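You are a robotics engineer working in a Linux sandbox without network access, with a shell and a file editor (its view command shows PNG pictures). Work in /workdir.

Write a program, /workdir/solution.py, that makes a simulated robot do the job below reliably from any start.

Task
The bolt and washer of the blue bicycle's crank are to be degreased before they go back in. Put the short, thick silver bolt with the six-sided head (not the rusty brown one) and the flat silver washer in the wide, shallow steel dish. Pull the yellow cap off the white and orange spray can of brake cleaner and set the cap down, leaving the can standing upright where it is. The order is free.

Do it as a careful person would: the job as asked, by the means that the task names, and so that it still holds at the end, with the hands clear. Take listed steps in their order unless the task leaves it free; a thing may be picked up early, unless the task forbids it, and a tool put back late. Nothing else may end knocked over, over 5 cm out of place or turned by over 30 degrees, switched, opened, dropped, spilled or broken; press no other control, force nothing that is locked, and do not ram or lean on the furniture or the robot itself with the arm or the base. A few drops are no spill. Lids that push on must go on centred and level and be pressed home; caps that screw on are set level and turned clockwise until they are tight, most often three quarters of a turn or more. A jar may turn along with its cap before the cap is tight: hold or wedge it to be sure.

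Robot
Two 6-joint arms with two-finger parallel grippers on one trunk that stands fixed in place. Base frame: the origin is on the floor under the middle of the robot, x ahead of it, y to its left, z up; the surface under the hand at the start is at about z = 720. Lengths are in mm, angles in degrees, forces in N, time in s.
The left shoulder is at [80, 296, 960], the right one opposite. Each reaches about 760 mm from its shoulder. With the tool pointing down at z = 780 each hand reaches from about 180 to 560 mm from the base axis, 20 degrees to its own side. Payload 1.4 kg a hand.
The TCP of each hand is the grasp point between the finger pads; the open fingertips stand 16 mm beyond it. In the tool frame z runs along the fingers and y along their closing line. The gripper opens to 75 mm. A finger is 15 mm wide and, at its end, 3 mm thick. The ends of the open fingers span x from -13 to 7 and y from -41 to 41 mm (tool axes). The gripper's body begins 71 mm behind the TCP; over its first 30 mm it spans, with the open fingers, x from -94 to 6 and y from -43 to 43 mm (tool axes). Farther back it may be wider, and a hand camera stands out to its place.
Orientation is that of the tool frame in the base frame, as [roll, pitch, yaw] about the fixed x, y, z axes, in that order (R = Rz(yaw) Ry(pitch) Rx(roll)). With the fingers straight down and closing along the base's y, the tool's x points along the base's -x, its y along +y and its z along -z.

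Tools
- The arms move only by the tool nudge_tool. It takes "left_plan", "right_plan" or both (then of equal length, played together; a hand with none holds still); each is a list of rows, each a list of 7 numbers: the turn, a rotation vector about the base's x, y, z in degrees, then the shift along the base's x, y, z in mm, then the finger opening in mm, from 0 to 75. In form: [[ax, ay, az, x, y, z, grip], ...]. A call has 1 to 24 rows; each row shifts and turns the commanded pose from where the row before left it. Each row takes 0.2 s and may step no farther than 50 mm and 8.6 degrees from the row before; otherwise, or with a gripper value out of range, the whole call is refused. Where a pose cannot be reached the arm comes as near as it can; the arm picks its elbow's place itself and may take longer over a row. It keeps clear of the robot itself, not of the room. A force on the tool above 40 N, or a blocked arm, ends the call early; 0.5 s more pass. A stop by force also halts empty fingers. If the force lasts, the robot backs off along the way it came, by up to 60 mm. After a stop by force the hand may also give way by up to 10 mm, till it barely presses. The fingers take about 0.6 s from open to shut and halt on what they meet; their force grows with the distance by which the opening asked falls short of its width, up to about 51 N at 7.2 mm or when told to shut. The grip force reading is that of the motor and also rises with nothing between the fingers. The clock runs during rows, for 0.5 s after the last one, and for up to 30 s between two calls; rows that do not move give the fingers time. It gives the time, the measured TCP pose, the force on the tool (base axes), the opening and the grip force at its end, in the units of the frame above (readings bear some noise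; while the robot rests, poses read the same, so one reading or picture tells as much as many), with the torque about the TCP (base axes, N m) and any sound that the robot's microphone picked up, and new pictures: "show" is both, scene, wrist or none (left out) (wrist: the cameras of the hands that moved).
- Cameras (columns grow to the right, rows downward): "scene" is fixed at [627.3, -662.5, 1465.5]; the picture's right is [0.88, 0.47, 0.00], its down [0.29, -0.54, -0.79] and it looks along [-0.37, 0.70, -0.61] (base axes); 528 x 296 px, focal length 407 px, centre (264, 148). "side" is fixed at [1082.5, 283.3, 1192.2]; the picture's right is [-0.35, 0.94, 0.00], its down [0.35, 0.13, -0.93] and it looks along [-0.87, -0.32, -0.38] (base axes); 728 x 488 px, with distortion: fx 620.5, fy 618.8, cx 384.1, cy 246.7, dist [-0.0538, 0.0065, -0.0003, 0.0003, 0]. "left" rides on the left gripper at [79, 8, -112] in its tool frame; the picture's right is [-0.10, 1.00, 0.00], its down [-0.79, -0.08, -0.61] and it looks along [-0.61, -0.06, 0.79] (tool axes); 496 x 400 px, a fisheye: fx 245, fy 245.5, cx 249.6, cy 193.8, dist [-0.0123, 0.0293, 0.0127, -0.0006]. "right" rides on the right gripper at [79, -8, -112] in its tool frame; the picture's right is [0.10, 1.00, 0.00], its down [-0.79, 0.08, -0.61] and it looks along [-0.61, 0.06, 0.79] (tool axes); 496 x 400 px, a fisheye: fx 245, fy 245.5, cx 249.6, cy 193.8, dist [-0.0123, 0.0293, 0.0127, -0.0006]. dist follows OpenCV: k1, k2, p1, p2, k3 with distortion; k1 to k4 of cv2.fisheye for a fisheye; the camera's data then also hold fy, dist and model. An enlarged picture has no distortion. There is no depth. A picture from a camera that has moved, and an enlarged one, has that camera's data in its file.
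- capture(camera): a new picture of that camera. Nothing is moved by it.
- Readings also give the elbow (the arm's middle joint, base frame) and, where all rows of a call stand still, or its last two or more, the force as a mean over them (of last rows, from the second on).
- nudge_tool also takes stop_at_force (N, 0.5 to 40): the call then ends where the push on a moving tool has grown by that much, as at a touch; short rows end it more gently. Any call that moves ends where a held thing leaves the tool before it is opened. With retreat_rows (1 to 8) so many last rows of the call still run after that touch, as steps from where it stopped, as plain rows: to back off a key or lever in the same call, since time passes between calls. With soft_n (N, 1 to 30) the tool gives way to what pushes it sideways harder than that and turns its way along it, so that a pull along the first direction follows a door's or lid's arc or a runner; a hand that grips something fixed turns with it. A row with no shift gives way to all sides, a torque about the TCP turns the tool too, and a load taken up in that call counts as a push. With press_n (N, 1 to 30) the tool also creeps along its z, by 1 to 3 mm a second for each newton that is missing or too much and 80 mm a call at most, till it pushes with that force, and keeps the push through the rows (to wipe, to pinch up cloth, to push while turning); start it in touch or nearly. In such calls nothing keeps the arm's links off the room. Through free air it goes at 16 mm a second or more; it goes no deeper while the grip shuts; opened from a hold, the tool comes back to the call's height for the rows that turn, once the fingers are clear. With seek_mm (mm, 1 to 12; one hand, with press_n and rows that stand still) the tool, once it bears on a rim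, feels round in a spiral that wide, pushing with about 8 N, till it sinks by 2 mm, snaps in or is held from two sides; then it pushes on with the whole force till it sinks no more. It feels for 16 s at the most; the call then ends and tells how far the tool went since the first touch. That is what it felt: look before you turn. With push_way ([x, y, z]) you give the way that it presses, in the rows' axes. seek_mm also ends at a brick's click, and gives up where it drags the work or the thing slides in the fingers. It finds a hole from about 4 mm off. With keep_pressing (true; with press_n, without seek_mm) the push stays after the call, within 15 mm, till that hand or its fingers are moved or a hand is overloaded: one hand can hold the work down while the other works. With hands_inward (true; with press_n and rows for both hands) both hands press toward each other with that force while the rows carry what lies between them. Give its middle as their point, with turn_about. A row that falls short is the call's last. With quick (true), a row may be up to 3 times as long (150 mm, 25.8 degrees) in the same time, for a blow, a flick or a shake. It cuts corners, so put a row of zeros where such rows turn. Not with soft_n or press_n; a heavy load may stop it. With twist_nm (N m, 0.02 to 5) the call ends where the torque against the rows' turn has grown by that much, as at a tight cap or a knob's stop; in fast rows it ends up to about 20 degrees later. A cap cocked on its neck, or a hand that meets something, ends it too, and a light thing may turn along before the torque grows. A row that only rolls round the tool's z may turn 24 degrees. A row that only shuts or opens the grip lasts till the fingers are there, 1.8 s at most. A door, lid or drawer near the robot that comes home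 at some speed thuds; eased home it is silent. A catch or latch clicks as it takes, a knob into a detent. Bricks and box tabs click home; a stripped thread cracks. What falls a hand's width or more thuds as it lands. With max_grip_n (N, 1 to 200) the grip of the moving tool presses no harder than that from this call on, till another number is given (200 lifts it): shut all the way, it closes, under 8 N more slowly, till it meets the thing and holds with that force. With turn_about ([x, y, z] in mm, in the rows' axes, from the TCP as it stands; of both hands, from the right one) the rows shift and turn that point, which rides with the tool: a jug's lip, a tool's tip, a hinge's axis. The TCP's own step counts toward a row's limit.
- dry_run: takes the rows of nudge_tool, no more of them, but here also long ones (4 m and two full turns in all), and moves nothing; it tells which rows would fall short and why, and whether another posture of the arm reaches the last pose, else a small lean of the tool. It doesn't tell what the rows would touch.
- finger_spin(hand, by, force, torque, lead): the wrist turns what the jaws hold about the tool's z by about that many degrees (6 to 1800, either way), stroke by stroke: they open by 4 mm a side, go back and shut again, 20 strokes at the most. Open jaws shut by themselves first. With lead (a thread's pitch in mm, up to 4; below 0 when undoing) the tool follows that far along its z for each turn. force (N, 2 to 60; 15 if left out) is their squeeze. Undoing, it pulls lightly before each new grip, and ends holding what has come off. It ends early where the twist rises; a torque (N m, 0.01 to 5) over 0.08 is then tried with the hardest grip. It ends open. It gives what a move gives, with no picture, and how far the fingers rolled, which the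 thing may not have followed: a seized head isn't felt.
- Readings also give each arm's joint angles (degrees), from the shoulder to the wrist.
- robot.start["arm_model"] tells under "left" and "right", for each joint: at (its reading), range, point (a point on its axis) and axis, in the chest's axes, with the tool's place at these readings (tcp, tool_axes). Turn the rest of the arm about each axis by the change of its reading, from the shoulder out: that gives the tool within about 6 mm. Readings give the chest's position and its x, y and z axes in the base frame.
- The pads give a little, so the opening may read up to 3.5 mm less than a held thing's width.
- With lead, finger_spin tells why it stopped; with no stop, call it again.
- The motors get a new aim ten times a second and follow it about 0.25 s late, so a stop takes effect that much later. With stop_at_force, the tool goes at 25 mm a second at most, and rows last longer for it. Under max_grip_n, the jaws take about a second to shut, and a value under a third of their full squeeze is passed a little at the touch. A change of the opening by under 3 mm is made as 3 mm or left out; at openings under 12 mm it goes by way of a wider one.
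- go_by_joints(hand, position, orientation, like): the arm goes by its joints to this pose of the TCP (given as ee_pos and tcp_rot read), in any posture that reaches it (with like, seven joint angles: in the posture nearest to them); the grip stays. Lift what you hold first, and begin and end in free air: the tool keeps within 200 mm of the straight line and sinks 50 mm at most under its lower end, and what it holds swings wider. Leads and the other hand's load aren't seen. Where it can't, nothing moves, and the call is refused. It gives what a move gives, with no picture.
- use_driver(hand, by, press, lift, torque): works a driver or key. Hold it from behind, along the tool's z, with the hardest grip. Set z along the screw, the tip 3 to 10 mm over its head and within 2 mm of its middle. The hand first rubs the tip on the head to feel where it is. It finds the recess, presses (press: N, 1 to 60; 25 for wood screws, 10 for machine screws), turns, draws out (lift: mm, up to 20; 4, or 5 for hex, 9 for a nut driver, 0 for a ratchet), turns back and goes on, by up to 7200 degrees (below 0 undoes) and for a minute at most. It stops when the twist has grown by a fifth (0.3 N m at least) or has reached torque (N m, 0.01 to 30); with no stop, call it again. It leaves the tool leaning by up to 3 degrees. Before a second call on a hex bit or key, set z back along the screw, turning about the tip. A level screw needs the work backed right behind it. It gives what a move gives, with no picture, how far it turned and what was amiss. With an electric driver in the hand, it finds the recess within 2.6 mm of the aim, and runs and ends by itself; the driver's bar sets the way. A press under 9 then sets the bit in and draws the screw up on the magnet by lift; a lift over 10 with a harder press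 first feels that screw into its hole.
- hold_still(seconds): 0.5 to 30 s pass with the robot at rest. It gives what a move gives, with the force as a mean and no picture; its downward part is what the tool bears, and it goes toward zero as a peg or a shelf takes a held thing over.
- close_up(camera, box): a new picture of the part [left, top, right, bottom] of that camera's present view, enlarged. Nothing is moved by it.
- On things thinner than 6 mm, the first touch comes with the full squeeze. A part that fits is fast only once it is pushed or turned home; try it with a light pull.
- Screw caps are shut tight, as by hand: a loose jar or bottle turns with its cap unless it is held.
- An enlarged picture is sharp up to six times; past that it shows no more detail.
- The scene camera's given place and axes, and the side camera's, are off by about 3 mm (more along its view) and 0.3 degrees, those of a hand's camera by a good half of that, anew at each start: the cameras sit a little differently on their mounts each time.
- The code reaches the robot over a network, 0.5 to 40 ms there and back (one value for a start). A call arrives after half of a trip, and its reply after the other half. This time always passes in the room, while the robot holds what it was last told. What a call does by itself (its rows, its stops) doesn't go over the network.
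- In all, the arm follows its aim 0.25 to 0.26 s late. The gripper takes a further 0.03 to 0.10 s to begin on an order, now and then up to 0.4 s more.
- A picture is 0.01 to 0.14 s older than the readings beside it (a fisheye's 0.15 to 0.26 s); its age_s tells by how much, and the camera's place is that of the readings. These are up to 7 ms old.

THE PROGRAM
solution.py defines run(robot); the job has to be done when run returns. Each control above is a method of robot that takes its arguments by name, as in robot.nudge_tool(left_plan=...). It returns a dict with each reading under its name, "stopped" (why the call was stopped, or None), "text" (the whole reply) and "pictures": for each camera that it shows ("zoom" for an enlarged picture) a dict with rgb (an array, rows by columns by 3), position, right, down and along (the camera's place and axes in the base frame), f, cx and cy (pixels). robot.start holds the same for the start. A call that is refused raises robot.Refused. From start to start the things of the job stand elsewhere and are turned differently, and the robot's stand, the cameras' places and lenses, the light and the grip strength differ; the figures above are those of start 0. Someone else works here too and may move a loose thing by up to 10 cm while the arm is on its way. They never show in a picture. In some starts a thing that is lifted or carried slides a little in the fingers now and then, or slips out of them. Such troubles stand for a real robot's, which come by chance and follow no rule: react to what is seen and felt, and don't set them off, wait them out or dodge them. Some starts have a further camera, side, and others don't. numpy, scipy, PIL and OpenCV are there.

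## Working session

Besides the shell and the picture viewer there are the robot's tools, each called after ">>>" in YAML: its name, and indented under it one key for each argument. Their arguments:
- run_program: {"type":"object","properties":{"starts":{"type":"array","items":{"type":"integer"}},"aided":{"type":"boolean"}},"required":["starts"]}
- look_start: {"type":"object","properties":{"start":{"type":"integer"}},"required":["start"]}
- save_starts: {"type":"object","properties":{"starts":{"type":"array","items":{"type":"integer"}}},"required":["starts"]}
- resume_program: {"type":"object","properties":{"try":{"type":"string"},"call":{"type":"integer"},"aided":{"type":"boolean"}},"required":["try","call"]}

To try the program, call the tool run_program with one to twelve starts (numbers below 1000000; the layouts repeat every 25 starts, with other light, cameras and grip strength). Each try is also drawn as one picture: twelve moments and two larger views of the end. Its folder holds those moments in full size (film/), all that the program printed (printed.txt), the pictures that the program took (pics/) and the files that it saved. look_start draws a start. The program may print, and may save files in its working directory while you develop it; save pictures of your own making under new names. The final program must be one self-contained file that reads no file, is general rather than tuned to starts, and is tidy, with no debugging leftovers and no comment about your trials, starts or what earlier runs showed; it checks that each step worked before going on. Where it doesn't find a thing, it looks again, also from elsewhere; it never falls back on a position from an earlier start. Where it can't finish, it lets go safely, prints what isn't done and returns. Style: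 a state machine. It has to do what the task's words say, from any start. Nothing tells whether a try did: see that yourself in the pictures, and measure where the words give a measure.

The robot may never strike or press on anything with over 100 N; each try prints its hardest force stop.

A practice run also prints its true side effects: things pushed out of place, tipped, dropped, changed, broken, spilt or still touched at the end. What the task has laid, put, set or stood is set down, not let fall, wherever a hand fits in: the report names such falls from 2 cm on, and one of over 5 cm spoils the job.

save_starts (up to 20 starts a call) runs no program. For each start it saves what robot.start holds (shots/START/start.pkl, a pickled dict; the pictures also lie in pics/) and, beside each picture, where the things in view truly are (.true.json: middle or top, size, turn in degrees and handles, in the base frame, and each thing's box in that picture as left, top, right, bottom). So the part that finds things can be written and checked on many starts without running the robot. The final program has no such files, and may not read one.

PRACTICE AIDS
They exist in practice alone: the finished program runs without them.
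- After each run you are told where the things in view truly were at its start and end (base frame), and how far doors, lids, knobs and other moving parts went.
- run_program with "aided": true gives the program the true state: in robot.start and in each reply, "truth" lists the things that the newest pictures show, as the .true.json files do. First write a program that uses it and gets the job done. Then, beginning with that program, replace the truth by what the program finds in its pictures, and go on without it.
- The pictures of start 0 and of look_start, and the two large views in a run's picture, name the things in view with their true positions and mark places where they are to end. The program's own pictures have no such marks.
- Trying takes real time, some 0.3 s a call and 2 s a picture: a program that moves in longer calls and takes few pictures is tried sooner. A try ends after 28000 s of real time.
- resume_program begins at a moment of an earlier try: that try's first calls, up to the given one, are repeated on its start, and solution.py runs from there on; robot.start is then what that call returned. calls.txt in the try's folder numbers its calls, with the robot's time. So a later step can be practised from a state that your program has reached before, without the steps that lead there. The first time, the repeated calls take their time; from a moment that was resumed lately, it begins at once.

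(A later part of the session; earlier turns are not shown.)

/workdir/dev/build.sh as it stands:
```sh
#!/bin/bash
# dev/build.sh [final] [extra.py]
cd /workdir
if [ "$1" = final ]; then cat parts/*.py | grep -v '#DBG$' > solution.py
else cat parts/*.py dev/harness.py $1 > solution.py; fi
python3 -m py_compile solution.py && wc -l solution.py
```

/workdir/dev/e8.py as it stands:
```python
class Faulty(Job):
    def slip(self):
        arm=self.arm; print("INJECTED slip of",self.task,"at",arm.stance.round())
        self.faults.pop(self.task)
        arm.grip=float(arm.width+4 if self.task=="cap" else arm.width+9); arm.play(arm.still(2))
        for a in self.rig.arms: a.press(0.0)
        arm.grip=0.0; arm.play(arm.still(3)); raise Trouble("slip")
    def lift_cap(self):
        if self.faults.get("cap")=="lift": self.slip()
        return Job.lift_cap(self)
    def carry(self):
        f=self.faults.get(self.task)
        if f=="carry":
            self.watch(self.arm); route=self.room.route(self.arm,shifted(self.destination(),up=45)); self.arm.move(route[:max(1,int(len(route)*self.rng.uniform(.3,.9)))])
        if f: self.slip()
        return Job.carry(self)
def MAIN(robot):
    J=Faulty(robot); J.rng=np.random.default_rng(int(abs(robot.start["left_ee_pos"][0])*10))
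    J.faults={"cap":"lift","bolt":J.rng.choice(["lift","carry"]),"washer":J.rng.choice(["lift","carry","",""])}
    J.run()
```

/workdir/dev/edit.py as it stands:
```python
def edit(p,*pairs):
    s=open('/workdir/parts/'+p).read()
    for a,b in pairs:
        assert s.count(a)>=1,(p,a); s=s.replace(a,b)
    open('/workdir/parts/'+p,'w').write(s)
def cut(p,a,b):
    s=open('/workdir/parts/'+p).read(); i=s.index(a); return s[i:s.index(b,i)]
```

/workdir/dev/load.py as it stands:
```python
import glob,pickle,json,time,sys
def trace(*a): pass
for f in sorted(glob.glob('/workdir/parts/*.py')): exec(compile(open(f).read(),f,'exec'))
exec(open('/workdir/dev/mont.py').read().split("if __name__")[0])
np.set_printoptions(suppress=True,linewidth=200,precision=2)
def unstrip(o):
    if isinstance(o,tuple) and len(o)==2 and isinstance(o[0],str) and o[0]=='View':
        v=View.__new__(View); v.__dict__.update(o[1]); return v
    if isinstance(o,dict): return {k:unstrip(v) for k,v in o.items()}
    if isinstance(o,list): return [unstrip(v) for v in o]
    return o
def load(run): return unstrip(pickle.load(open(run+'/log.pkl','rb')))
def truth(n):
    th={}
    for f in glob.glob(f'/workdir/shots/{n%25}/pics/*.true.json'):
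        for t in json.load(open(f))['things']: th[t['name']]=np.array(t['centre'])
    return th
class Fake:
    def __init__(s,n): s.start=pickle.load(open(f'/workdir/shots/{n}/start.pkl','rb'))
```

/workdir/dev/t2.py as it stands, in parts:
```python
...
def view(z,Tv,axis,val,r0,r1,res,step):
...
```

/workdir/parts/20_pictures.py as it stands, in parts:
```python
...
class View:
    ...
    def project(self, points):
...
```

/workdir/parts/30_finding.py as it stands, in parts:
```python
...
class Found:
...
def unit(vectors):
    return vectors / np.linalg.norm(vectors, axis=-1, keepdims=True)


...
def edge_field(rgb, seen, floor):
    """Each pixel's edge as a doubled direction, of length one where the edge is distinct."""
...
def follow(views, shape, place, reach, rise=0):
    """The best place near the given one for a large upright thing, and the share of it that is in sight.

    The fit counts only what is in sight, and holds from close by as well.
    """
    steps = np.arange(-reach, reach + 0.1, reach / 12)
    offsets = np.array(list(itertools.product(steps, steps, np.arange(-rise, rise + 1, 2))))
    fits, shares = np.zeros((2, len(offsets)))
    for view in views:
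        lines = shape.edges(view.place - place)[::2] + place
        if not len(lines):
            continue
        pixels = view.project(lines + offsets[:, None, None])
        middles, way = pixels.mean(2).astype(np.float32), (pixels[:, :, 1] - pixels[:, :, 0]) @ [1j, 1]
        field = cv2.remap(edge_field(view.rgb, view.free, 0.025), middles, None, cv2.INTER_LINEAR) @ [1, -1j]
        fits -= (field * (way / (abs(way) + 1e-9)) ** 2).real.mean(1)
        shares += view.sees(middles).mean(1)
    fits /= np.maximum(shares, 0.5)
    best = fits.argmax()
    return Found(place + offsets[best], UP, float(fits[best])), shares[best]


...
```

>>> run_program:
  starts: [125,126,127,128,129,130,133]

```text
start 125: the program ran to its end; ended at 489 s after 472 calls; force stops 0; side effects: none; picture: runs/045_start125/film.png
truly, at the start (base frame, mm): crank bolt middle [431.0, -80.0, 732.0], turned -37.0 degrees; parts dish middle [476.0, 260.0, 741.0], turned -91.0 degrees; 22 mm washer middle [327.0, 11.0, 721.0], turned -163.0 degrees; brake cleaner can middle [448.0, 107.0, 801.0], turned -168.0 degrees; lid middle [448.0, 107.0, 873.0], turned -168.0 degrees; open tin middle [330.0, -490.0, 757.0], turned -90.0 degrees; pedal middle [413.0, -641.0, 730.0], turned -10.0 degrees; pedal platform middle [410.0, -654.0, 730.0], turned to 0.0 degrees (shut 0.0, open 360.0)
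truly, at the end (base frame, mm): crank bolt middle [496.0, 260.0, 746.0], turned 155.0 degrees; parts dish middle [476.0, 260.0, 741.0], turned -91.0 degrees; 22 mm washer middle [460.0, 258.0, 735.0], turned -126.0 degrees; brake cleaner can middle [449.0, 108.0, 801.0], turned -168.0 degrees; open tin middle [330.0, -490.0, 757.0], turned -90.0 degrees; lid middle [367.0, 156.0, 743.0], turned -111.0 degrees; pedal middle [413.0, -641.0, 730.0], turned -10.0 degrees; pedal platform middle [410.0, -654.0, 730.0], turned to 0.0 degrees (shut 0.0, open 360.0); 13 mm spanner middle [641.0, -290.0, 723.0], turned -177.0 degrees
truly, parts that move: pedal platform turns from 0 (shut) to 360 (open) degrees: 0 at the start, 0 to 0 on the way, 0 at the end; pliers handle turns from 0 (shut) to 28 (open) degrees: 0 at the start, 0 to 0 on the way, 0 at the end; pliers handle turns from 0 (shut) to 28 (open) degrees: 0 at the start, 0 to 0 on the way, 0 at the end; pliers handle turns from 0 (shut) to 28 (open) degrees: 0 at the start, 0 to 0 on the way, 0 at the end
approach: the dish is not where it was
approach: the bolt is not where it was
peak MB 421 calls 472, robot time 489, real 1073, cpu 343

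start 126: the program ran to its end; ended at 335 s after 317 calls; force stops 0; side effects: none; picture: runs/045_start126/film.png
truly, at the start (base frame, mm): crank bolt middle [336.0, -286.0, 732.0], turned -34.0 degrees; parts dish middle [479.0, 221.0, 741.0], turned 99.0 degrees; 22 mm washer middle [296.0, 190.0, 721.0], turned -43.0 degrees; brake cleaner can middle [489.0, -81.0, 801.0], turned -46.0 degrees; lid middle [489.0, -81.0, 873.0], turned -46.0 degrees; screwdriver middle [658.0, 160.0, 728.0], turned -152.0 degrees; pliers handle middle [627.0, -214.0, 725.0], turned to 0.0 degrees (shut 0.0, open 28.0); pliers handle middle [618.0, -270.0, 726.0], turned to 0.0 degrees (shut 0.0, open 28.0); black pliers middle [625.0, -225.0, 725.0], turned 10.0 degrees; 13 mm spanner middle [591.0, -340.0, 723.0], turned -177.0 degrees; red pliers middle [623.0, -292.0, 726.0], turned 2.0 degrees
truly, at the end (base frame, mm): crank bolt middle [497.0, 221.0, 746.0], turned 21.0 degrees; parts dish middle [479.0, 221.0, 741.0], turned 99.0 degrees; 22 mm washer middle [461.0, 223.0, 735.0], turned -11.0 degrees; brake cleaner can middle [489.0, -82.0, 801.0], turned -46.0 degrees; open tin middle [280.0, -540.0, 757.0], turned -90.0 degrees; lid middle [469.0, -202.0, 743.0], turned -125.0 degrees; pedal middle [363.0, -691.0, 730.0], turned -10.0 degrees; 13 mm spanner middle [591.0, -340.0, 723.0], turned -177.0 degrees; pedal platform middle [360.0, -704.0, 730.0], turned to 0.0 degrees (shut 0.0, open 360.0); red pliers middle [623.0, -292.0, 726.0], turned 2.0 degrees; pliers handle middle [618.0, -270.0, 726.0], turned to 0.0 degrees (shut 0.0, open 28.0)
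truly, parts that move: pliers handle turns from 0 (shut) to 28 (open) degrees: 0 at the start, 0 to 0 on the way, 0 at the end; pliers handle turns from 0 (shut) to 28 (open) degrees: 0 at the start, 0 to 0 on the way, 0 at the end; pedal platform turns from 0 (shut) to 360 (open) degrees: 0 at the start, 0 to 0 on the way, 0 at the end; pliers handle turns from 0 (shut) to 28 (open) degrees: 0 at the start, 0 to 0 on the way, 0 at the end
peak MB 321 calls 317, robot time 335, real 735, cpu 159

start 127: the program ran to its end; ended at 354 s after 347 calls; force stops 0; side effects: none; picture: runs/045_start127/film.png
truly, at the start (base frame, mm): crank bolt middle [359.0, -163.0, 732.0], turned -7.0 degrees; parts dish middle [378.0, 261.0, 741.0], turned -8.0 degrees; 22 mm washer middle [415.0, 37.0, 721.0], turned 6.0 degrees; brake cleaner can middle [416.0, -100.0, 801.0], turned 93.0 degrees; lid middle [416.0, -100.0, 873.0], turned 93.0 degrees; screwdriver middle [658.0, 160.0, 728.0], turned -152.0 degrees; 13 mm spanner middle [591.0, -340.0, 723.0], turned -177.0 degrees; pliers handle middle [627.0, -214.0, 725.0], turned to 0.0 degrees (shut 0.0, open 28.0); pliers handle middle [618.0, -270.0, 726.0], turned to 0.0 degrees (shut 0.0, open 28.0); black pliers middle [625.0, -225.0, 725.0], turned 10.0 degrees; red pliers middle [623.0, -292.0, 726.0], turned 2.0 degrees; open tin middle [280.0, -540.0, 757.0], turned -90.0 degrees
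truly, at the end (base frame, mm): crank bolt middle [408.0, 256.0, 746.0], turned 43.0 degrees; parts dish middle [378.0, 261.0, 741.0], turned -8.0 degrees; 22 mm washer middle [364.0, 261.0, 735.0], turned 52.0 degrees; brake cleaner can middle [416.0, -100.0, 801.0], turned 93.0 degrees; open tin middle [280.0, -540.0, 757.0], turned -90.0 degrees; lid middle [451.0, -218.0, 743.0], turned 19.0 degrees; pedal middle [363.0, -691.0, 730.0], turned -10.0 degrees; 13 mm spanner middle [591.0, -340.0, 723.0], turned -177.0 degrees; pedal platform middle [360.0, -704.0, 730.0], turned to 0.0 degrees (shut 0.0, open 360.0); red pliers middle [623.0, -292.0, 726.0], turned 2.0 degrees; pliers handle middle [618.0, -270.0, 726.0], turned to 0.0 degrees (shut 0.0, open 28.0); grease brush middle [338.0, 748.0, 726.0], turned -6.0 degrees
truly, parts that move: pliers handle turns from 0 (shut) to 28 (open) degrees: 0 at the start, 0 to 0 on the way, 0 at the end; pliers handle turns from 0 (shut) to 28 (open) degrees: 0 at the start, 0 to 0 on the way, 0 at the end; pedal platform turns from 0 (shut) to 360 (open) degrees: 0 at the start, 0 to 0 on the way, 0 at the end; pliers handle turns from 0 (shut) to 28 (open) degrees: 0 at the start, 0 to 0 on the way, 0 at the end
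peak MB 326 calls 347, robot time 354, real 745, cpu 166

start 128: the program ran to its end; ended at 335 s after 310 calls; force stops 0; side effects: none; picture: runs/045_start128/film.png
truly, at the start (base frame, mm): crank bolt middle [489.0, -175.0, 732.0], turned 123.0 degrees; parts dish middle [436.0, 224.0, 741.0], turned 122.0 degrees; 22 mm washer middle [288.0, 2.0, 721.0], turned 147.0 degrees; brake cleaner can middle [486.0, 63.0, 801.0], turned 3.0 degrees; lid middle [486.0, 63.0, 873.0], turned 3.0 degrees; open tin middle [280.0, -540.0, 757.0], turned -90.0 degrees; pedal middle [363.0, -691.0, 730.0], turned -10.0 degrees; pedal platform middle [360.0, -704.0, 730.0], turned to 0.0 degrees (shut 0.0, open 360.0); 13 mm spanner middle [591.0, -340.0, 723.0], turned -177.0 degrees; screwdriver middle [658.0, 160.0, 728.0], turned -152.0 degrees
truly, at the end (base frame, mm): crank bolt middle [456.0, 226.0, 746.0], turned 159.0 degrees; parts dish middle [436.0, 224.0, 741.0], turned 122.0 degrees; 22 mm washer middle [418.0, 224.0, 735.0], turned 168.0 degrees; brake cleaner can middle [487.0, 64.0, 801.0], turned 3.0 degrees; open tin middle [280.0, -540.0, 757.0], turned -90.0 degrees; pedal middle [363.0, -691.0, 730.0], turned -10.0 degrees; 13 mm spanner middle [591.0, -340.0, 723.0], turned -177.0 degrees; pedal platform middle [360.0, -704.0, 730.0], turned to 0.0 degrees (shut 0.0, open 360.0); lid middle [381.0, 76.0, 743.0], turned 53.0 degrees; red pliers middle [623.0, -292.0, 726.0], turned 2.0 degrees; grease brush middle [338.0, 748.0, 726.0], turned -6.0 degrees; pliers handle middle [618.0, -270.0, 726.0], turned to 0.0 degrees (shut 0.0, open 28.0)
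truly, parts that move: pedal platform turns from 0 (shut) to 360 (open) degrees: 0 at the start, 0 to 0 on the way, 0 at the end; pliers handle turns from 0 (shut) to 28 (open) degrees: 0 at the start, 0 to 0 on the way, 0 at the end; pliers handle turns from 0 (shut) to 28 (open) degrees: 0 at the start, 0 to 0 on the way, 0 at the end; pliers handle turns from 0 (shut) to 28 (open) degrees: 0 at the start, 0 to 0 on the way, 0 at the end
peak MB 315 calls 310, robot time 335, real 701, cpu 158

start 129: the program ran to its end; ended at 333 s after 312 calls; force stops 0; side effects: none; picture: runs/045_start129/film.png
truly, at the start (base frame, mm): crank bolt middle [379.0, -169.0, 732.0], turned 58.0 degrees; parts dish middle [465.0, 194.0, 741.0], turned -90.0 degrees; 22 mm washer middle [309.0, 74.0, 721.0], turned 132.0 degrees; brake cleaner can middle [523.0, 36.0, 801.0], turned -4.0 degrees; open tin middle [280.0, -540.0, 757.0], turned -90.0 degrees; lid middle [523.0, 36.0, 873.0], turned -4.0 degrees; pedal middle [363.0, -691.0, 730.0], turned -10.0 degrees; pedal platform middle [360.0, -704.0, 730.0], turned to 0.0 degrees (shut 0.0, open 360.0); screwdriver middle [658.0, 160.0, 728.0], turned -152.0 degrees; 13 mm spanner middle [591.0, -340.0, 723.0], turned -177.0 degrees
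truly, at the end (base frame, mm): crank bolt middle [484.0, 192.0, 746.0], turned 93.0 degrees; parts dish middle [465.0, 194.0, 741.0], turned -90.0 degrees; 22 mm washer middle [450.0, 193.0, 735.0], turned 166.0 degrees; brake cleaner can middle [524.0, 37.0, 801.0], turned -5.0 degrees; open tin middle [280.0, -540.0, 757.0], turned -90.0 degrees; pedal middle [363.0, -691.0, 730.0], turned -10.0 degrees; 13 mm spanner middle [591.0, -340.0, 723.0], turned -177.0 degrees; pedal platform middle [360.0, -704.0, 730.0], turned to 0.0 degrees (shut 0.0, open 360.0); red pliers middle [623.0, -292.0, 726.0], turned 2.0 degrees; pliers handle middle [618.0, -270.0, 726.0], turned to 0.0 degrees (shut 0.0, open 28.0); grease brush middle [338.0, 748.0, 726.0], turned -6.0 degrees; lid middle [426.0, 35.0, 743.0], turned 38.0 degrees
truly, parts that move: pedal platform turns from 0 (shut) to 360 (open) degrees: 0 at the start, 0 to 0 on the way, 0 at the end; pliers handle turns from 0 (shut) to 28 (open) degrees: 0 at the start, 0 to 0 on the way, 0 at the end; pliers handle turns from 0 (shut) to 28 (open) degrees: 0 at the start, 0 to 0 on the way, 0 at the end; pliers handle turns from 0 (shut) to 28 (open) degrees: 0 at the start, 0 to 0 on the way, 0 at the end
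peak MB 327 calls 312, robot time 333, real 672, cpu 146

start 130: the program ran to its end; ended at 320 s after 302 calls; force stops 0; side effects: none; picture: runs/045_start130/film.png
truly, at the start (base frame, mm): crank bolt middle [458.0, -184.0, 732.0], turned -148.0 degrees; parts dish middle [482.0, 191.0, 741.0], turned -72.0 degrees; 22 mm washer middle [579.0, 36.0, 721.0], turned 146.0 degrees; brake cleaner can middle [674.0, -36.0, 801.0], turned -158.0 degrees; open tin middle [380.0, -590.0, 757.0], turned -90.0 degrees; pedal middle [463.0, -741.0, 730.0], turned -10.0 degrees; pedal platform middle [460.0, -754.0, 730.0], turned to 0.0 degrees (shut 0.0, open 360.0)
truly, at the end (base frame, mm): crank bolt middle [464.0, 191.0, 746.0], turned -114.0 degrees; parts dish middle [482.0, 191.0, 741.0], turned -72.0 degrees; 22 mm washer middle [505.0, 190.0, 735.0], turned 163.0 degrees; brake cleaner can middle [675.0, -37.0, 801.0], turned -160.0 degrees; open tin middle [380.0, -590.0, 757.0], turned -90.0 degrees; grease brush middle [438.0, 698.0, 726.0], turned -6.0 degrees
truly, parts that move: pedal platform turns from 0 (shut) to 360 (open) degrees: 0 at the start, 0 to 0 on the way, 0 at the end; pliers handle turns from 0 (shut) to 28 (open) degrees: 0 at the start, 0 to 0 on the way, 0 at the end; pliers handle turns from 0 (shut) to 28 (open) degrees: 0 at the start, 0 to 0 on the way, 0 at the end; pliers handle turns from 0 (shut) to 28 (open) degrees: 0 at the start, 0 to 0 on the way, 0 at the end
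peak MB 527 calls 302, robot time 320, real 738, cpu 177

start 133: the program ran to its end; ended at 320 s after 298 calls; force stops 0; side effects: none; picture: runs/045_start133/film.png
truly, at the start (base frame, mm): crank bolt middle [581.0, -46.0, 732.0], turned 147.0 degrees; parts dish middle [529.0, 179.0, 741.0], turned 96.0 degrees; 22 mm washer middle [404.0, 141.0, 721.0], turned -25.0 degrees; brake cleaner can middle [451.0, -9.0, 801.0], turned 36.0 degrees; lid middle [451.0, -9.0, 873.0], turned 36.0 degrees
truly, at the end (base frame, mm): crank bolt middle [566.0, 181.0, 746.0], turned -168.0 degrees; parts dish middle [529.0, 179.0, 741.0], turned 96.0 degrees; 22 mm washer middle [516.0, 177.0, 735.0], turned -74.0 degrees; brake cleaner can middle [451.0, -9.0, 801.0], turned 37.0 degrees; open tin middle [380.0, -490.0, 757.0], turned -90.0 degrees; pedal middle [463.0, -641.0, 730.0], turned -10.0 degrees; lid middle [449.0, -141.0, 743.0], turned -39.0 degrees; pedal platform middle [460.0, -654.0, 730.0], turned to 0.0 degrees (shut 0.0, open 360.0)
truly, parts that move: pliers handle turns from 0 (shut) to 28 (open) degrees: 0 at the start, 0 to 0 on the way, 0 at the end; pliers handle turns from 0 (shut) to 28 (open) degrees: 0 at the start, 0 to 0 on the way, 0 at the end; pedal platform turns from 0 (shut) to 360 (open) degrees: 0 at the start, 0 to 0 on the way, 0 at the end; pliers handle turns from 0 (shut) to 28 (open) degrees: 0 at the start, 0 to 0 on the way, 0 at the end
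peak MB 320 calls 298, robot time 320, real 726, cpu 169
```

View /workdir/runs/045_start130/film.png

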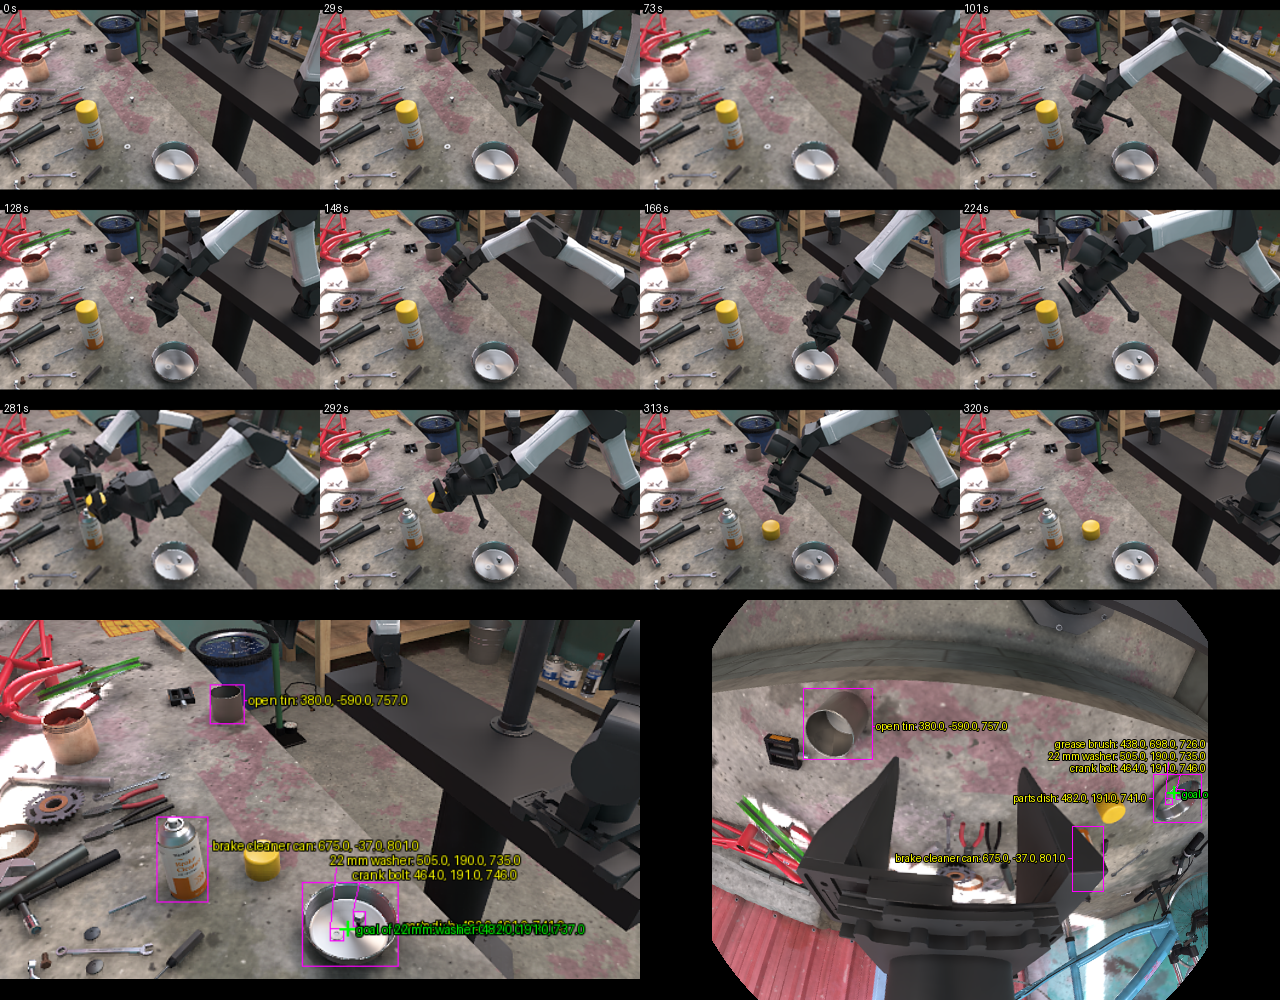

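```bash
cd /workdir && grep -vE "nudge|creep|route" runs/045_start125/trace.txt | awk '/STATE check_part/{c++} c==1' | grep -B14 -A3 TROUBLE | cut -c1-150; grep -E "aim |locate.*False" runs/045_start130/trace.txt | cut -c1-150
```

```text
[164 142] track can <[446.1 106.5 808. ] fit 0.74> 1.61
[164 142] track dish <[476. 260. 762.] fit 0.64> 1.72
[166 145] locate left True [417.97 -39.1  949.85] [-0.84  1.06 -2.94] [0.19 0.1  0.12]
[167 145] track can <[445.1 106.5 808. ] fit 0.73> 1.23
[167 145] track dish <[467. 256. 762.] fit 0.58> 0.66
[168 145] locate left True [418.08 -39.23 949.95] [ 0.11 -0.13  0.1 ] [-0.01 -0.01 -0.01]
[169 145] track can <[445.1 106.5 808. ] fit 0.74> 1.22
[169 145] track dish <[476. 259. 762.] fit 0.59> 0.71
[170 145] locate left True [418.05 -39.26 949.93] [-0.03 -0.03 -0.02] [-0.01 -0.01 -0.  ]
[171 145] track can <[445.1 106.5 808. ] fit 0.73> 1.23
[171 145] track dish <[467. 256. 762.] fit 0.59> 0.66
[172 145] locate left True [418.11 -39.33 949.95] [ 0.06 -0.07  0.01] [ 0.    0.01 -0.01]
[173 145] track can <[445.1 106.5 808. ] fit 0.73> 1.23
[173 145] track dish <[476. 259. 762.] fit 0.59> 0.71
[173 145] TROUBLE the dish is not where it was
[173 145] STATE recover
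[177 152] locate left True [418.01 -39.62 951.41] [-0.4   0.03 -0.15] [ 0.02  0.03 -0.11]
[178 152] track can <[445.1 106.5 808. ] fit 0.73> 1.23
--
[236 180] option left 320.98 [427.45 -76.59 745.75  -5.39  25.     0.  ]
[236 180] option right 264.89 [429.76 -78.19 745.39  30.96  10.     0.  ]
[236 180] STATE approach
[239 217] locate left True [420.56 -50.52 948.45] [-0.6   2.99 -2.23] [0.04 0.15 0.18]
[240 217] track can <[445.1 105.5 808. ] fit 0.77> 1.90
[240 217] track dish <[476. 258. 762.] fit 0.59> 0.88
[242 220] locate left True [428.3  -78.08 854.15] [-0.1  -0.02  0.27] [ 0.03  0.   -0.05]
[243 220] track can <[445.1 107.5 808. ] fit 0.72> 1.37
[243 220] track dish <[476. 259. 762.] fit 0.59> 0.71
[244 220] sight bolt <[431.4 -78.3 735.5] fit 0.65> [-0.35 -1.25  0.  ] 1
[246 224] locate left True [428.14 -78.82 785.73] [-0.32 -0.16  0.78] [-0.05 -0.06 -0.  ]
[247 224] track can <[446.1 107.5 808. ] fit 0.73> 1.27
[247 224] track dish <[475. 260. 762.] fit 0.59> 0.69
[248 224] sight bolt <[423.4 -75.9 729.5][ 0.66 -0.73 -0.16] fit 0.12> [-8.    2.35 -6.  ] 1
[248 224] TROUBLE the bolt is not where it was
[248 224] STATE recover
[253 232] locate left True [425.87 -76.68 823.13] [ 0.11  0.33 -1.91] [0.24 0.13 0.05]
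[254 232] track can <[446.1 107.5 808. ] fit 0.74> 1.41
[218 227] aim right True <[672.8 -36.4 808. ] fit 0.77> [2. 1. 0.]
[226 235] aim right True <[672.8 -35.4 808. ] fit 0.74> [2. 2. 0.]
[237 247] locate left False [640.36  33.02 901.15] [ 0.  0. -0.] [-0. -0.  0.]
[237 247] aim left False <[674.8 -43.4 808. ] fit 0.65> [ 2. -8.  0.]
[246 256] locate left False [653.54  -0.63 886.86] [0. 0. 0.] [-0. -0.  0.]
[246 256] aim left False <[670.8 -35.4 802. ] fit 0.79> [-2.  0. -6.]
[273 289] locate left False [638.88  33.21 937.55] [0. 0. 0.] [-0. -0.  0.]
```

```bash
cd /workdir && python3 - <<'EOF'
exec(open('dev/edit.py').read())
edit('30_finding.py',
('''        pixels = view.project(lines + offsets[:, None, None])
        middles, way = pixels.mean(2).astype(np.float32), (pixels[:, :, 1] - pixels[:, :, 0]) @ [1j, 1]
        field = cv2.remap(edge_field(view.rgb, view.free, 0.025), middles, None, cv2.INTER_LINEAR) @ [1, -1j]
        fits -= (field * (way / (abs(way) + 1e-9)) ** 2).real.mean(1)
''','''        starts, stops = (view.project(np.float32(ends) + offsets[:, None]) for ends in lines.swapaxes(0, 1))
        middles, (right, down) = (starts + stops) / 2, np.moveaxis(unit(stops - starts + 1e-6), -1, 0)
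        field = cv2.remap(edge_field(view.rgb, view.free, 0.025), middles, None, cv2.INTER_LINEAR)
        fits -= (field[..., 0] * (down ** 2 - right ** 2) + field[..., 1] * 2 * down * right).mean(1)
'''),
('''    offsets = np.array(list(itertools.product(steps, steps, np.arange(-rise, rise + 1, 2))))''',
 '''    offsets = np.float32(list(itertools.product(steps, steps, np.arange(-rise, rise + 1, 2))))'''),
('''    best = fits.argmax()
    return Found(place + offsets''','''    best = np.argmax(fits - 0.003 * np.linalg.norm(offsets, axis=1))
    return Found(place + offsets'''),
('''    The fit counts only what is in sight, and holds from close by as well.''',
 '''    The fit counts only what is in sight, and holds from close by as well. In doubt the nearer place wins.'''))
EOF
python3 dev/replay.py runs/045_start130 2>&1 | tail -3; dev/build.sh dev/e8.py
```

```text
diverged at 245 nudge_tool capture
ended SystemExit(None)
calls 245 worst diff 7.34 cpu 159 maxrss 326
1905 solution.py
```

>>> run_program:
  starts: [134,136,137,139,146,148,155,160]

```text
start 134: the program ran to its end; ended at 424 s after 424 calls; force stops 0; side effects: none; picture: runs/046_start134/film.png
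truly, at the start (base frame, mm): crank bolt middle [362.0, -147.0, 732.0], turned -168.0 degrees; parts dish middle [405.0, 339.0, 741.0], turned -62.0 degrees; 22 mm washer middle [241.0, 158.0, 721.0], turned -88.0 degrees; brake cleaner can middle [419.0, -14.0, 801.0], turned -137.0 degrees; lid middle [419.0, -14.0, 873.0], turned -137.0 degrees; screwdriver middle [658.0, 211.0, 728.0], turned -152.0 degrees
truly, at the end (base frame, mm): crank bolt middle [419.0, 316.0, 742.0], turned 142.0 degrees; parts dish middle [405.0, 339.0, 741.0], turned -62.0 degrees; 22 mm washer middle [394.0, 339.0, 735.0], turned 8.0 degrees; brake cleaner can middle [419.0, -14.0, 801.0], turned -137.0 degrees; open tin middle [280.0, -490.0, 757.0], turned -90.0 degrees; pedal middle [363.0, -641.0, 730.0], turned -10.0 degrees; pedal platform middle [360.0, -654.0, 730.0], turned to 0.0 degrees (shut 0.0, open 360.0); lid middle [382.0, -123.0, 743.0], turned 152.0 degrees; 13 mm spanner middle [591.0, -290.0, 723.0], turned -177.0 degrees
truly, parts that move: pliers handle turns from 0 (shut) to 28 (open) degrees: 0 at the start, 0 to 0 on the way, 0 at the end; pliers handle turns from 0 (shut) to 28 (open) degrees: 0 at the start, 0 to 0 on the way, 0 at the end; pedal platform turns from 0 (shut) to 360 (open) degrees: 0 at the start, 0 to 0 on the way, 0 at the end; twist shifter turns from 0 (shut) to 100 (open) degrees: 0 at the start, 0 to 0 on the way, 0 at the end; pliers handle turns from 0 (shut) to 28 (open) degrees: 0 at the start, 0 to 0 on the way, 0 at the end
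INJECTED slip of bolt at [370. 184. 819. -29.  21.  -0.]
carry: slip
INJECTED slip of cap at [427. -11. 918.  97.  55.  -3.]
lift_cap: slip
peak MB 366 calls 424, robot time 424, real 1172, cpu 263

start 136: the program ran to its end; ended at 649 s after 655 calls; force stops 0; side effects: none; picture: runs/046_start136/film.png
truly, at the start (base frame, mm): crank bolt middle [421.0, -242.0, 732.0], turned -158.0 degrees; parts dish middle [526.0, 300.0, 741.0], turned 74.0 degrees; 22 mm washer middle [470.0, 162.0, 721.0], turned 14.0 degrees; brake cleaner can middle [557.0, -55.0, 801.0], turned -164.0 degrees; open tin middle [330.0, -490.0, 757.0], turned -90.0 degrees; lid middle [557.0, -55.0, 873.0], turned -164.0 degrees; pedal middle [413.0, -641.0, 730.0], turned -10.0 degrees; pedal platform middle [410.0, -654.0, 730.0], turned to 0.0 degrees (shut 0.0, open 360.0)
truly, at the end (base frame, mm): crank bolt middle [556.0, 297.0, 745.0], turned -87.0 degrees; parts dish middle [526.0, 300.0, 741.0], turned 74.0 degrees; 22 mm washer middle [513.0, 299.0, 735.0], turned -121.0 degrees; brake cleaner can middle [559.0, -55.0, 801.0], turned -163.0 degrees; open tin middle [330.0, -490.0, 757.0], turned -90.0 degrees; pedal middle [413.0, -641.0, 730.0], turned -10.0 degrees; pedal platform middle [410.0, -654.0, 730.0], turned to 0.0 degrees (shut 0.0, open 360.0); 13 mm spanner middle [641.0, -290.0, 723.0], turned -177.0 degrees
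truly, parts that move: pedal platform turns from 0 (shut) to 360 (open) degrees: 0 at the start, 0 to 0 on the way, 0 at the end; pliers handle turns from 0 (shut) to 28 (open) degrees: 0 at the start, 0 to 0 on the way, 0 at the end; pliers handle turns from 0 (shut) to 28 (open) degrees: 0 at the start, 0 to 0 on the way, 0 at the end; pliers handle turns from 0 (shut) to 28 (open) degrees: 0 at the start, 0 to 0 on the way, 0 at the end; twist shifter turns from 0 (shut) to 100 (open) degrees: 0 at the start, 0 to 0 on the way, 0 at the end; bell lever turns from 0 (shut) to 35 (open) degrees: -0 at the start, -0 to -0 on the way, -0 at the end
INJECTED slip of washer at [501. 217. 807. -15.   2.   0.]
carry: slip
INJECTED slip of bolt at [478.  31. 789. -41.  45.  -0.]
carry: slip
INJECTED slip of cap at [562. -58. 909.  77.  52.  -1.]
lift_cap: slip
peak MB 480 calls 655, robot time 649, real 1610, cpu 336

start 137: the program ran to its end; ended at 714 s after 750 calls; force stops 0; side effects: none; picture: runs/046_start137/film.png
truly, at the start (base frame, mm): crank bolt middle [536.0, -292.0, 732.0], turned -145.0 degrees; parts dish middle [440.0, 258.0, 741.0], turned 148.0 degrees; 22 mm washer middle [396.0, 20.0, 721.0], turned 57.0 degrees; brake cleaner can middle [614.0, 28.0, 801.0], turned -120.0 degrees; open tin middle [330.0, -540.0, 757.0], turned -90.0 degrees; lid middle [614.0, 28.0, 873.0], turned -120.0 degrees; pedal middle [413.0, -691.0, 730.0], turned -10.0 degrees; pedal platform middle [410.0, -704.0, 730.0], turned to 0.0 degrees (shut 0.0, open 360.0)
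truly, at the end (base frame, mm): crank bolt middle [442.0, 259.0, 742.0], turned 141.0 degrees; parts dish middle [440.0, 258.0, 741.0], turned 148.0 degrees; 22 mm washer middle [462.0, 258.0, 735.0], turned 55.0 degrees; brake cleaner can middle [616.0, 28.0, 801.0], turned -122.0 degrees; open tin middle [330.0, -540.0, 757.0], turned -90.0 degrees; pedal middle [413.0, -691.0, 730.0], turned -10.0 degrees; lid middle [403.0, 94.0, 743.0], turned -159.0 degrees; pedal platform middle [410.0, -704.0, 730.0], turned to 0.0 degrees (shut 0.0, open 360.0); 13 mm spanner middle [641.0, -340.0, 723.0], turned -177.0 degrees
truly, parts that move: pedal platform turns from 0 (shut) to 360 (open) degrees: 0 at the start, 0 to 0 on the way, 0 at the end; pliers handle turns from 0 (shut) to 28 (open) degrees: 0 at the start, 0 to 0 on the way, 0 at the end; pliers handle turns from 0 (shut) to 28 (open) degrees: 0 at the start, 0 to 0 on the way, 0 at the end; pliers handle turns from 0 (shut) to 28 (open) degrees: 0 at the start, 0 to 0 on the way, 0 at the end
INJECTED slip of washer at [360. 238. 794. -18.  11.  -0.]
carry: slip
INJECTED slip of bolt at [ 531. -289.  776.    1.   29.   -0.]
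carry: slip
INJECTED slip of cap at [629.  36. 923. -82.  74.   5.]
lift_cap: slip
check_cap: the cap is not where it was
peak MB 529 calls 750, robot time 714, real 1640, cpu 351

start 139: the program ran to its end; ended at 668 s after 699 calls; force stops 0; side effects: none; picture: runs/046_start139/film.png
truly, at the start (base frame, mm): crank bolt middle [406.0, -145.0, 732.0], turned 89.0 degrees; parts dish middle [333.0, 293.0, 741.0], turned -57.0 degrees; 22 mm washer middle [298.0, 117.0, 721.0], turned 121.0 degrees; brake cleaner can middle [487.0, -12.0, 801.0], turned 77.0 degrees; open tin middle [280.0, -490.0, 757.0], turned -90.0 degrees; lid middle [487.0, -12.0, 873.0], turned 77.0 degrees; pedal middle [363.0, -641.0, 730.0], turned -10.0 degrees; pedal platform middle [360.0, -654.0, 730.0], turned to 0.0 degrees (shut 0.0, open 360.0); screwdriver middle [658.0, 211.0, 728.0], turned -152.0 degrees; 13 mm spanner middle [591.0, -290.0, 723.0], turned -177.0 degrees
truly, at the end (base frame, mm): crank bolt middle [303.0, 324.0, 742.0], turned 113.0 degrees; parts dish middle [333.0, 293.0, 741.0], turned -57.0 degrees; 22 mm washer middle [344.0, 294.0, 735.0], turned 56.0 degrees; brake cleaner can middle [488.0, -13.0, 801.0], turned 79.0 degrees; open tin middle [280.0, -490.0, 757.0], turned -90.0 degrees; pedal middle [363.0, -641.0, 730.0], turned -10.0 degrees; pedal platform middle [360.0, -654.0, 730.0], turned to 0.0 degrees (shut 0.0, open 360.0); 13 mm spanner middle [591.0, -290.0, 723.0], turned -177.0 degrees; lid middle [403.0, -57.0, 743.0], turned 81.0 degrees; red pliers middle [623.0, -242.0, 726.0], turned 2.0 degrees
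truly, parts that move: pedal platform turns from 0 (shut) to 360 (open) degrees: 0 at the start, 0 to 0 on the way, 0 at the end; pliers handle turns from 0 (shut) to 28 (open) degrees: 0 at the start, 0 to 0 on the way, 0 at the end; pliers handle turns from 0 (shut) to 28 (open) degrees: 0 at the start, 0 to 0 on the way, 0 at the end; pliers handle turns from 0 (shut) to 28 (open) degrees: 0 at the start, 0 to 0 on the way, 0 at the end
INJECTED slip of washer at [294. 257. 816. -19.   3.   0.]
carry: slip
approach: the bolt is not where it was
INJECTED slip of bolt at [369.  36. 787. -57.  32.  -0.]
carry: slip
INJECTED slip of cap at [493. -17. 906.  96.  53.  -1.]
lift_cap: slip
peak MB 532 calls 699, robot time 668, real 1651, cpu 396

start 146: the program ran to its end; ended at 441 s after 431 calls; force stops 0; side effects: none; picture: runs/046_start146/film.png
truly, at the start (base frame, mm): crank bolt middle [385.0, -118.0, 732.0], turned 75.0 degrees; parts dish middle [383.0, 126.0, 741.0], turned 74.0 degrees; 22 mm washer middle [352.0, -5.0, 721.0], turned -14.0 degrees; brake cleaner can middle [488.0, -57.0, 801.0], turned 122.0 degrees; lid middle [488.0, -57.0, 873.0], turned 122.0 degrees; screwdriver middle [658.0, 110.0, 728.0], turned -152.0 degrees; pliers handle middle [627.0, -264.0, 725.0], turned to 0.0 degrees (shut 0.0, open 28.0); black pliers middle [625.0, -275.0, 725.0], turned 10.0 degrees; pliers handle middle [618.0, -320.0, 726.0], turned to 0.0 degrees (shut 0.0, open 28.0)
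truly, at the end (base frame, mm): crank bolt middle [402.0, 125.0, 746.0], turned -8.0 degrees; parts dish middle [383.0, 126.0, 741.0], turned 74.0 degrees; 22 mm washer middle [368.0, 126.0, 735.0], turned 31.0 degrees; brake cleaner can middle [489.0, -57.0, 801.0], turned 122.0 degrees; open tin middle [280.0, -590.0, 757.0], turned -90.0 degrees; lid middle [453.0, -177.0, 743.0], turned 51.0 degrees; 13 mm spanner middle [591.0, -390.0, 723.0], turned -177.0 degrees; red pliers middle [622.0, -342.0, 726.0], turned 2.0 degrees; pedal middle [363.0, -741.0, 730.0], turned -10.0 degrees; pliers handle middle [618.0, -320.0, 726.0], turned to 0.0 degrees (shut 0.0, open 28.0); pedal platform middle [360.0, -754.0, 730.0], turned to 0.0 degrees (shut 0.0, open 360.0); black pliers middle [625.0, -275.0, 725.0], turned 10.0 degrees; pliers handle middle [627.0, -264.0, 725.0], turned to 0.0 degrees (shut 0.0, open 28.0)
truly, parts that move: pliers handle turns from 0 (shut) to 28 (open) degrees: 0 at the start, 0 to 0 on the way, 0 at the end; pliers handle turns from 0 (shut) to 28 (open) degrees: 0 at the start, 0 to 0 on the way, 0 at the end; pliers handle turns from 0 (shut) to 28 (open) degrees: 0 at the start, 0 to 0 on the way, 0 at the end; pedal platform turns from 0 (shut) to 360 (open) degrees: 0 at the start, 0 to 0 on the way, 0 at the end
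INJECTED slip of bolt at [ 385. -114.  770.  -52.   19.    0.]
carry: slip
INJECTED slip of cap at [493. -67. 898.  84.  50.   0.]
lift_cap: slip
peak MB 362 calls 431, robot time 441, real 1098, cpu 241

start 148: the program ran to its end; ended at 611 s after 635 calls; force stops 0; side effects: none; picture: runs/046_start148/film.png
truly, at the start (base frame, mm): crank bolt middle [463.0, -279.0, 732.0], turned 71.0 degrees; parts dish middle [429.0, 279.0, 741.0], turned 6.0 degrees; 22 mm washer middle [455.0, 143.0, 721.0], turned 119.0 degrees; brake cleaner can middle [447.0, -82.0, 801.0], turned -103.0 degrees; open tin middle [330.0, -540.0, 757.0], turned -90.0 degrees; lid middle [447.0, -82.0, 873.0], turned -103.0 degrees; pedal middle [413.0, -691.0, 730.0], turned -10.0 degrees; pedal platform middle [410.0, -704.0, 730.0], turned to 0.0 degrees (shut 0.0, open 360.0)
truly, at the end (base frame, mm): crank bolt middle [450.0, 277.0, 742.0], turned 90.0 degrees; parts dish middle [429.0, 279.0, 741.0], turned 6.0 degrees; 22 mm washer middle [410.0, 278.0, 735.0], turned 177.0 degrees; brake cleaner can middle [445.0, -83.0, 801.0], turned -100.0 degrees; open tin middle [330.0, -540.0, 757.0], turned -90.0 degrees; lid middle [352.0, -97.0, 743.0], turned -36.0 degrees; pedal middle [413.0, -691.0, 730.0], turned -10.0 degrees; pedal platform middle [410.0, -704.0, 730.0], turned to 0.0 degrees (shut 0.0, open 360.0); 13 mm spanner middle [641.0, -340.0, 723.0], turned -177.0 degrees; grease brush middle [388.0, 748.0, 726.0], turned -6.0 degrees
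truly, parts that move: pedal platform turns from 0 (shut) to 360 (open) degrees: 0 at the start, 0 to 0 on the way, 0 at the end; pliers handle turns from 0 (shut) to 28 (open) degrees: 0 at the start, 0 to 0 on the way, 0 at the end; pliers handle turns from 0 (shut) to 28 (open) degrees: 0 at the start, 0 to 0 on the way, 0 at the end; pliers handle turns from 0 (shut) to 28 (open) degrees: 0 at the start, 0 to 0 on the way, 0 at the end; twist shifter turns from 0 (shut) to 100 (open) degrees: 0 at the start, 0 to 0 on the way, 0 at the end
INJECTED slip of washer at [446. 146. 765. -22.   9.   0.]
carry: slip
INJECTED slip of bolt at [ 451. -277.  773.    4.    9.    0.]
carry: slip
INJECTED slip of cap at [453. -79. 926.  90.  55.  -4.]
lift_cap: slip
peak MB 478 calls 635, robot time 611, real 1475, cpu 314

start 155: the program ran to its end; ended at 623 s after 640 calls; force stops 1, the hardest at 40 N; side effects: none; picture: runs/046_start155/film.png
truly, at the start (base frame, mm): crank bolt middle [458.0, -184.0, 732.0], turned -148.0 degrees; parts dish middle [482.0, 191.0, 741.0], turned -72.0 degrees; 22 mm washer middle [579.0, 36.0, 721.0], turned 146.0 degrees; brake cleaner can middle [674.0, -36.0, 801.0], turned -158.0 degrees; lid middle [674.0, -36.0, 873.0], turned -158.0 degrees
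truly, at the end (base frame, mm): crank bolt middle [466.0, 205.0, 742.0], turned 55.0 degrees; parts dish middle [489.0, 200.0, 741.0], turned -68.0 degrees; 22 mm washer middle [456.0, 177.0, 735.0], turned -157.0 degrees; brake cleaner can middle [675.0, -37.0, 801.0], turned -158.0 degrees; open tin middle [380.0, -590.0, 757.0], turned -90.0 degrees; grease brush middle [438.0, 698.0, 726.0], turned -6.0 degrees
truly, parts that move: pliers handle turns from 0 (shut) to 28 (open) degrees: 0 at the start, 0 to 0 on the way, 0 at the end; pliers handle turns from 0 (shut) to 28 (open) degrees: 0 at the start, 0 to 0 on the way, 0 at the end; pliers handle turns from 0 (shut) to 28 (open) degrees: 0 at the start, 0 to 0 on the way, 0 at the end
INJECTED slip of bolt at [432. 104. 816. -87.  39.  -1.]
carry: slip
descend: a move was stopped: stopped in row 3 (left hand): the force on the tool passed its limit at 40 N (the readings are from after the stop); the commanded pose is now the measured one
INJECTED slip of cap at [684. -30. 909. -61.  88.   2.]
lift_cap: slip
peak MB 507 calls 640, robot time 623, real 1640, cpu 412

start 160: the program ran to its end; ended at 721 s after 705 calls; force stops 0; side effects: none; picture: runs/046_start160/film.png
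truly, at the start (base frame, mm): crank bolt middle [560.0, -112.0, 732.0], turned 152.0 degrees; parts dish middle [512.0, 266.0, 741.0], turned -111.0 degrees; 22 mm washer middle [435.0, 70.0, 721.0], turned -154.0 degrees; brake cleaner can middle [479.0, -102.0, 801.0], turned 86.0 degrees; lid middle [479.0, -102.0, 873.0], turned 86.0 degrees; open tin middle [330.0, -490.0, 757.0], turned -90.0 degrees
truly, at the end (base frame, mm): crank bolt middle [511.0, 278.0, 742.0], turned -118.0 degrees; parts dish middle [512.0, 266.0, 741.0], turned -111.0 degrees; 22 mm washer middle [532.0, 264.0, 735.0], turned -124.0 degrees; brake cleaner can middle [480.0, -103.0, 801.0], turned 86.0 degrees; open tin middle [330.0, -490.0, 757.0], turned -90.0 degrees; lid middle [381.0, -145.0, 743.0], turned 102.0 degrees; pedal middle [413.0, -641.0, 730.0], turned -10.0 degrees; pedal platform middle [410.0, -654.0, 730.0], turned to 0.0 degrees (shut 0.0, open 360.0)
truly, parts that move: pedal platform turns from 0 (shut) to 360 (open) degrees: 0 at the start, 0 to 0 on the way, 0 at the end; pliers handle turns from 0 (shut) to 28 (open) degrees: 0 at the start, 0 to 0 on the way, 0 at the end; pliers handle turns from 0 (shut) to 28 (open) degrees: 0 at the start, 0 to 0 on the way, 0 at the end; pliers handle turns from 0 (shut) to 28 (open) degrees: 0 at the start, 0 to 0 on the way, 0 at the end
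INJECTED slip of washer at [434. 165. 784. -19.   9.   0.]
carry: slip
INJECTED slip of bolt at [ 532. -309.  789.    6.   12.   19.]
carry: slip
INJECTED slip of cap at [ 487. -101.  910.   89.   53.   -2.]
lift_cap: slip
peak MB 509 calls 705, robot time 721, real 1660, cpu 388
```

```bash
cd /workdir && f=runs/046_start155/trace.txt; n=$(grep -n "TROUBLE a move" $f | head -1 | cut -d: -f1); head -$n $f | grep -E "seek bolt|option|sight bolt|track dish" | tail -12 | cut -c1-130;  sed -n $((n-16)),$((n))p $f | cut -c1-110; echo; f=runs/046_start137/trace.txt; n=$(grep -n "TROUBLE the cap is not" $f | head -1 | cut -d: -f1); sed -n $((n-60)),$((n+75))p $f | grep -vE "creep|route|track|locate|nudge" | cut -c1-130 | head -20;  sed -n $((n-16)),$((n))p $f | grep nudge | cut -c1-100
```

```text
[246 195] track dish <[490. 190. 762.] fit 0.71> 1.68
[254 199] track dish <[490. 191. 762.] fit 0.67> 2.00
[260 199] seek bolt <[420.9 135.2 729.3][ 0.95 -0.1  -0.31] fit 0.51> 17 True
[260 199] option left 150.41 [417.17 127.42 742.81  25.47  45.    20.  ]
[260 199] option right 133.63 [416.49 129.45 739.84  30.33  45.    10.  ]
[264 234] track dish <[490. 191. 762.] fit 0.77> 2.00
[267 237] track dish <[490. 191. 762.] fit 0.73> 2.00
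[268 237] sight bolt <[420.1 134.4 729.3][ 0.93 -0.2  -0.31] fit 0.48> [-0.8 -0.8  0. ] 1
[271 240] track dish <[490. 192. 762.] fit 0.67> 1.68
[272 240] sight bolt <[422.4 135.4 729.3][ 0.93 -0.2  -0.31] fit 0.64> [2.35 1.   0.  ] 1
[282 249] track dish <[490. 190. 762.] fit 0.68> 1.54
[283 249] sight bolt <[420.3 135.  729.3][ 0.93 -0.2  -0.31] fit 0.62> [-2.15 -0.35  0.  ] 1
[279 248]    nudge left 2 [416.2 134.4 762.5] F [-2.5  0.   5. ] w 38.20 g 0.30 
[279 248] creep left [-0.07 -0.63 -4.96] [-0.55  0.72  0.06]
[280 249]    nudge left 2 [416.4 134.7 762.4] F [-2.9 -0.5  5.7] w 38.20 g 0.80 
[280 249] creep left [-0.25 -0.96 -4.83] [-0.78  0.82  0.06]
[281 249] locate left True [418.09 126.94 761.44] [-0.88 -1.64 -0.2 ] [-0.   -0.19 -0.37]
[282 249] track can <[680.7 -37.7 808. ] fit 0.71> 1.73
[282 249] track dish <[490. 190. 762.] fit 0.68> 1.54
[283 249] sight bolt <[420.3 135.  729.3][ 0.93 -0.2  -0.31] fit 0.62> [-2.15 -0.35  0.  ] 1
[283 249] creep left [ -1.52   0.33 -18.63] [-0.78  1.01  0.42]
[284 254]    nudge left 3 [416.5 134.6 761.8] F [-5.1  1.1  8. ] w 38.20 g 1.80 
[284 254] creep left [ -1.52   0.38 -17.97] [-1.48  1.43  0.72]
[285 255]    nudge left 3 [415.9 134.3 760.8] F [-3.6 -1.5 10.4] w 38.40 g 1.70 
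[285 255] creep left [ -0.83   0.65 -16.77] [-2.25  0.59  1.48]
[286 256]    nudge left 3 [415.  134.  759.8] F [-4.7 -3.6 11.7] w 38.40 g 1.70 
[286 256] creep left [  0.07   0.96 -15.82] [-2.08  0.88  1.49]
[287 257]    nudge left 3 [412.3 131.5 745.4] F [ 0.2 -1.2 -0.1] w 38.00 g 0.00 stopped in row 3 (left hand): 
[287 257] TROUBLE a move was stopped: stopped in row 3 (left hand): the force on the tool passed its limit at 

[592 578] STATE carry
[594 578] destination [513.37  63.61 761.72 -28.54  49.7    0.  ]
[600 583] STATE set_down
[611 596] down [ 2.79 -1.38  1.14  0.22  0.77  0.05]
[614 600] STATE check_cap
[618 602] sight cap <[515.  80. 753.][-0.87  0.5   0.  ] fit 0.28> [-6.3  20.7  -6.27] 1
[618 602] TROUBLE the cap is not where it was
[618 602] STATE recover
[626 611] STATE survey
[683 634] seek on can <[592.6  32.5 873.5][0.12 0.12 0.98] fit 0.00> [-26.1  -1.8  65.5]
[683 634] seek cap <[481.9  98.8 743. ] fit 0.86> 17 False
[683 634] STATE choose
[683 634] STATE plan_pick
[683 634] option left 164.18 [478.16 100.58 747.89 -25.5   10.     0.  ]
[683 634] option right 142.41 [478.33  95.42 748.11  43.39  30.     0.  ]
[683 634] STATE approach
[690 650] sight cap <[481.9  98.8 743. ] fit 0.85> [0. 0. 0.] 1
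[693 652] sight cap <[481.9  98.8 743. ] fit 0.86> [0. 0. 0.] 1
[693 652] STATE descend
[610 594]    nudge left 2 [511.1  53.5 772.3] F [-4.1  2.1  4.7] w 63.90 g 43.40 
[611 596]    nudge left 2 [512.2  52.5 772.2] F [-4.1  1.4  4.5] w 63.90 g 44.00 
[612 596]    nudge left 2 [511.7  51.5 773.1] F [ 0.8  0.2 -0.2] w 63.90 g 43.60 
[613 598]    nudge left 3 [511.6  51.5 773.1] F [ 1.2 -1.1  1.2] w 74.80 g 0.00 
[614 600]    nudge left 9 [507.1  53.2 838. ] F [ 2.  -1.4 -3.1] w 74.80 g 0.00 
[615 602]    nudge left 8 [454.7  82.8 950.7] F [-3.9  2.2 -1.8] w 74.80 g 0.10 
```

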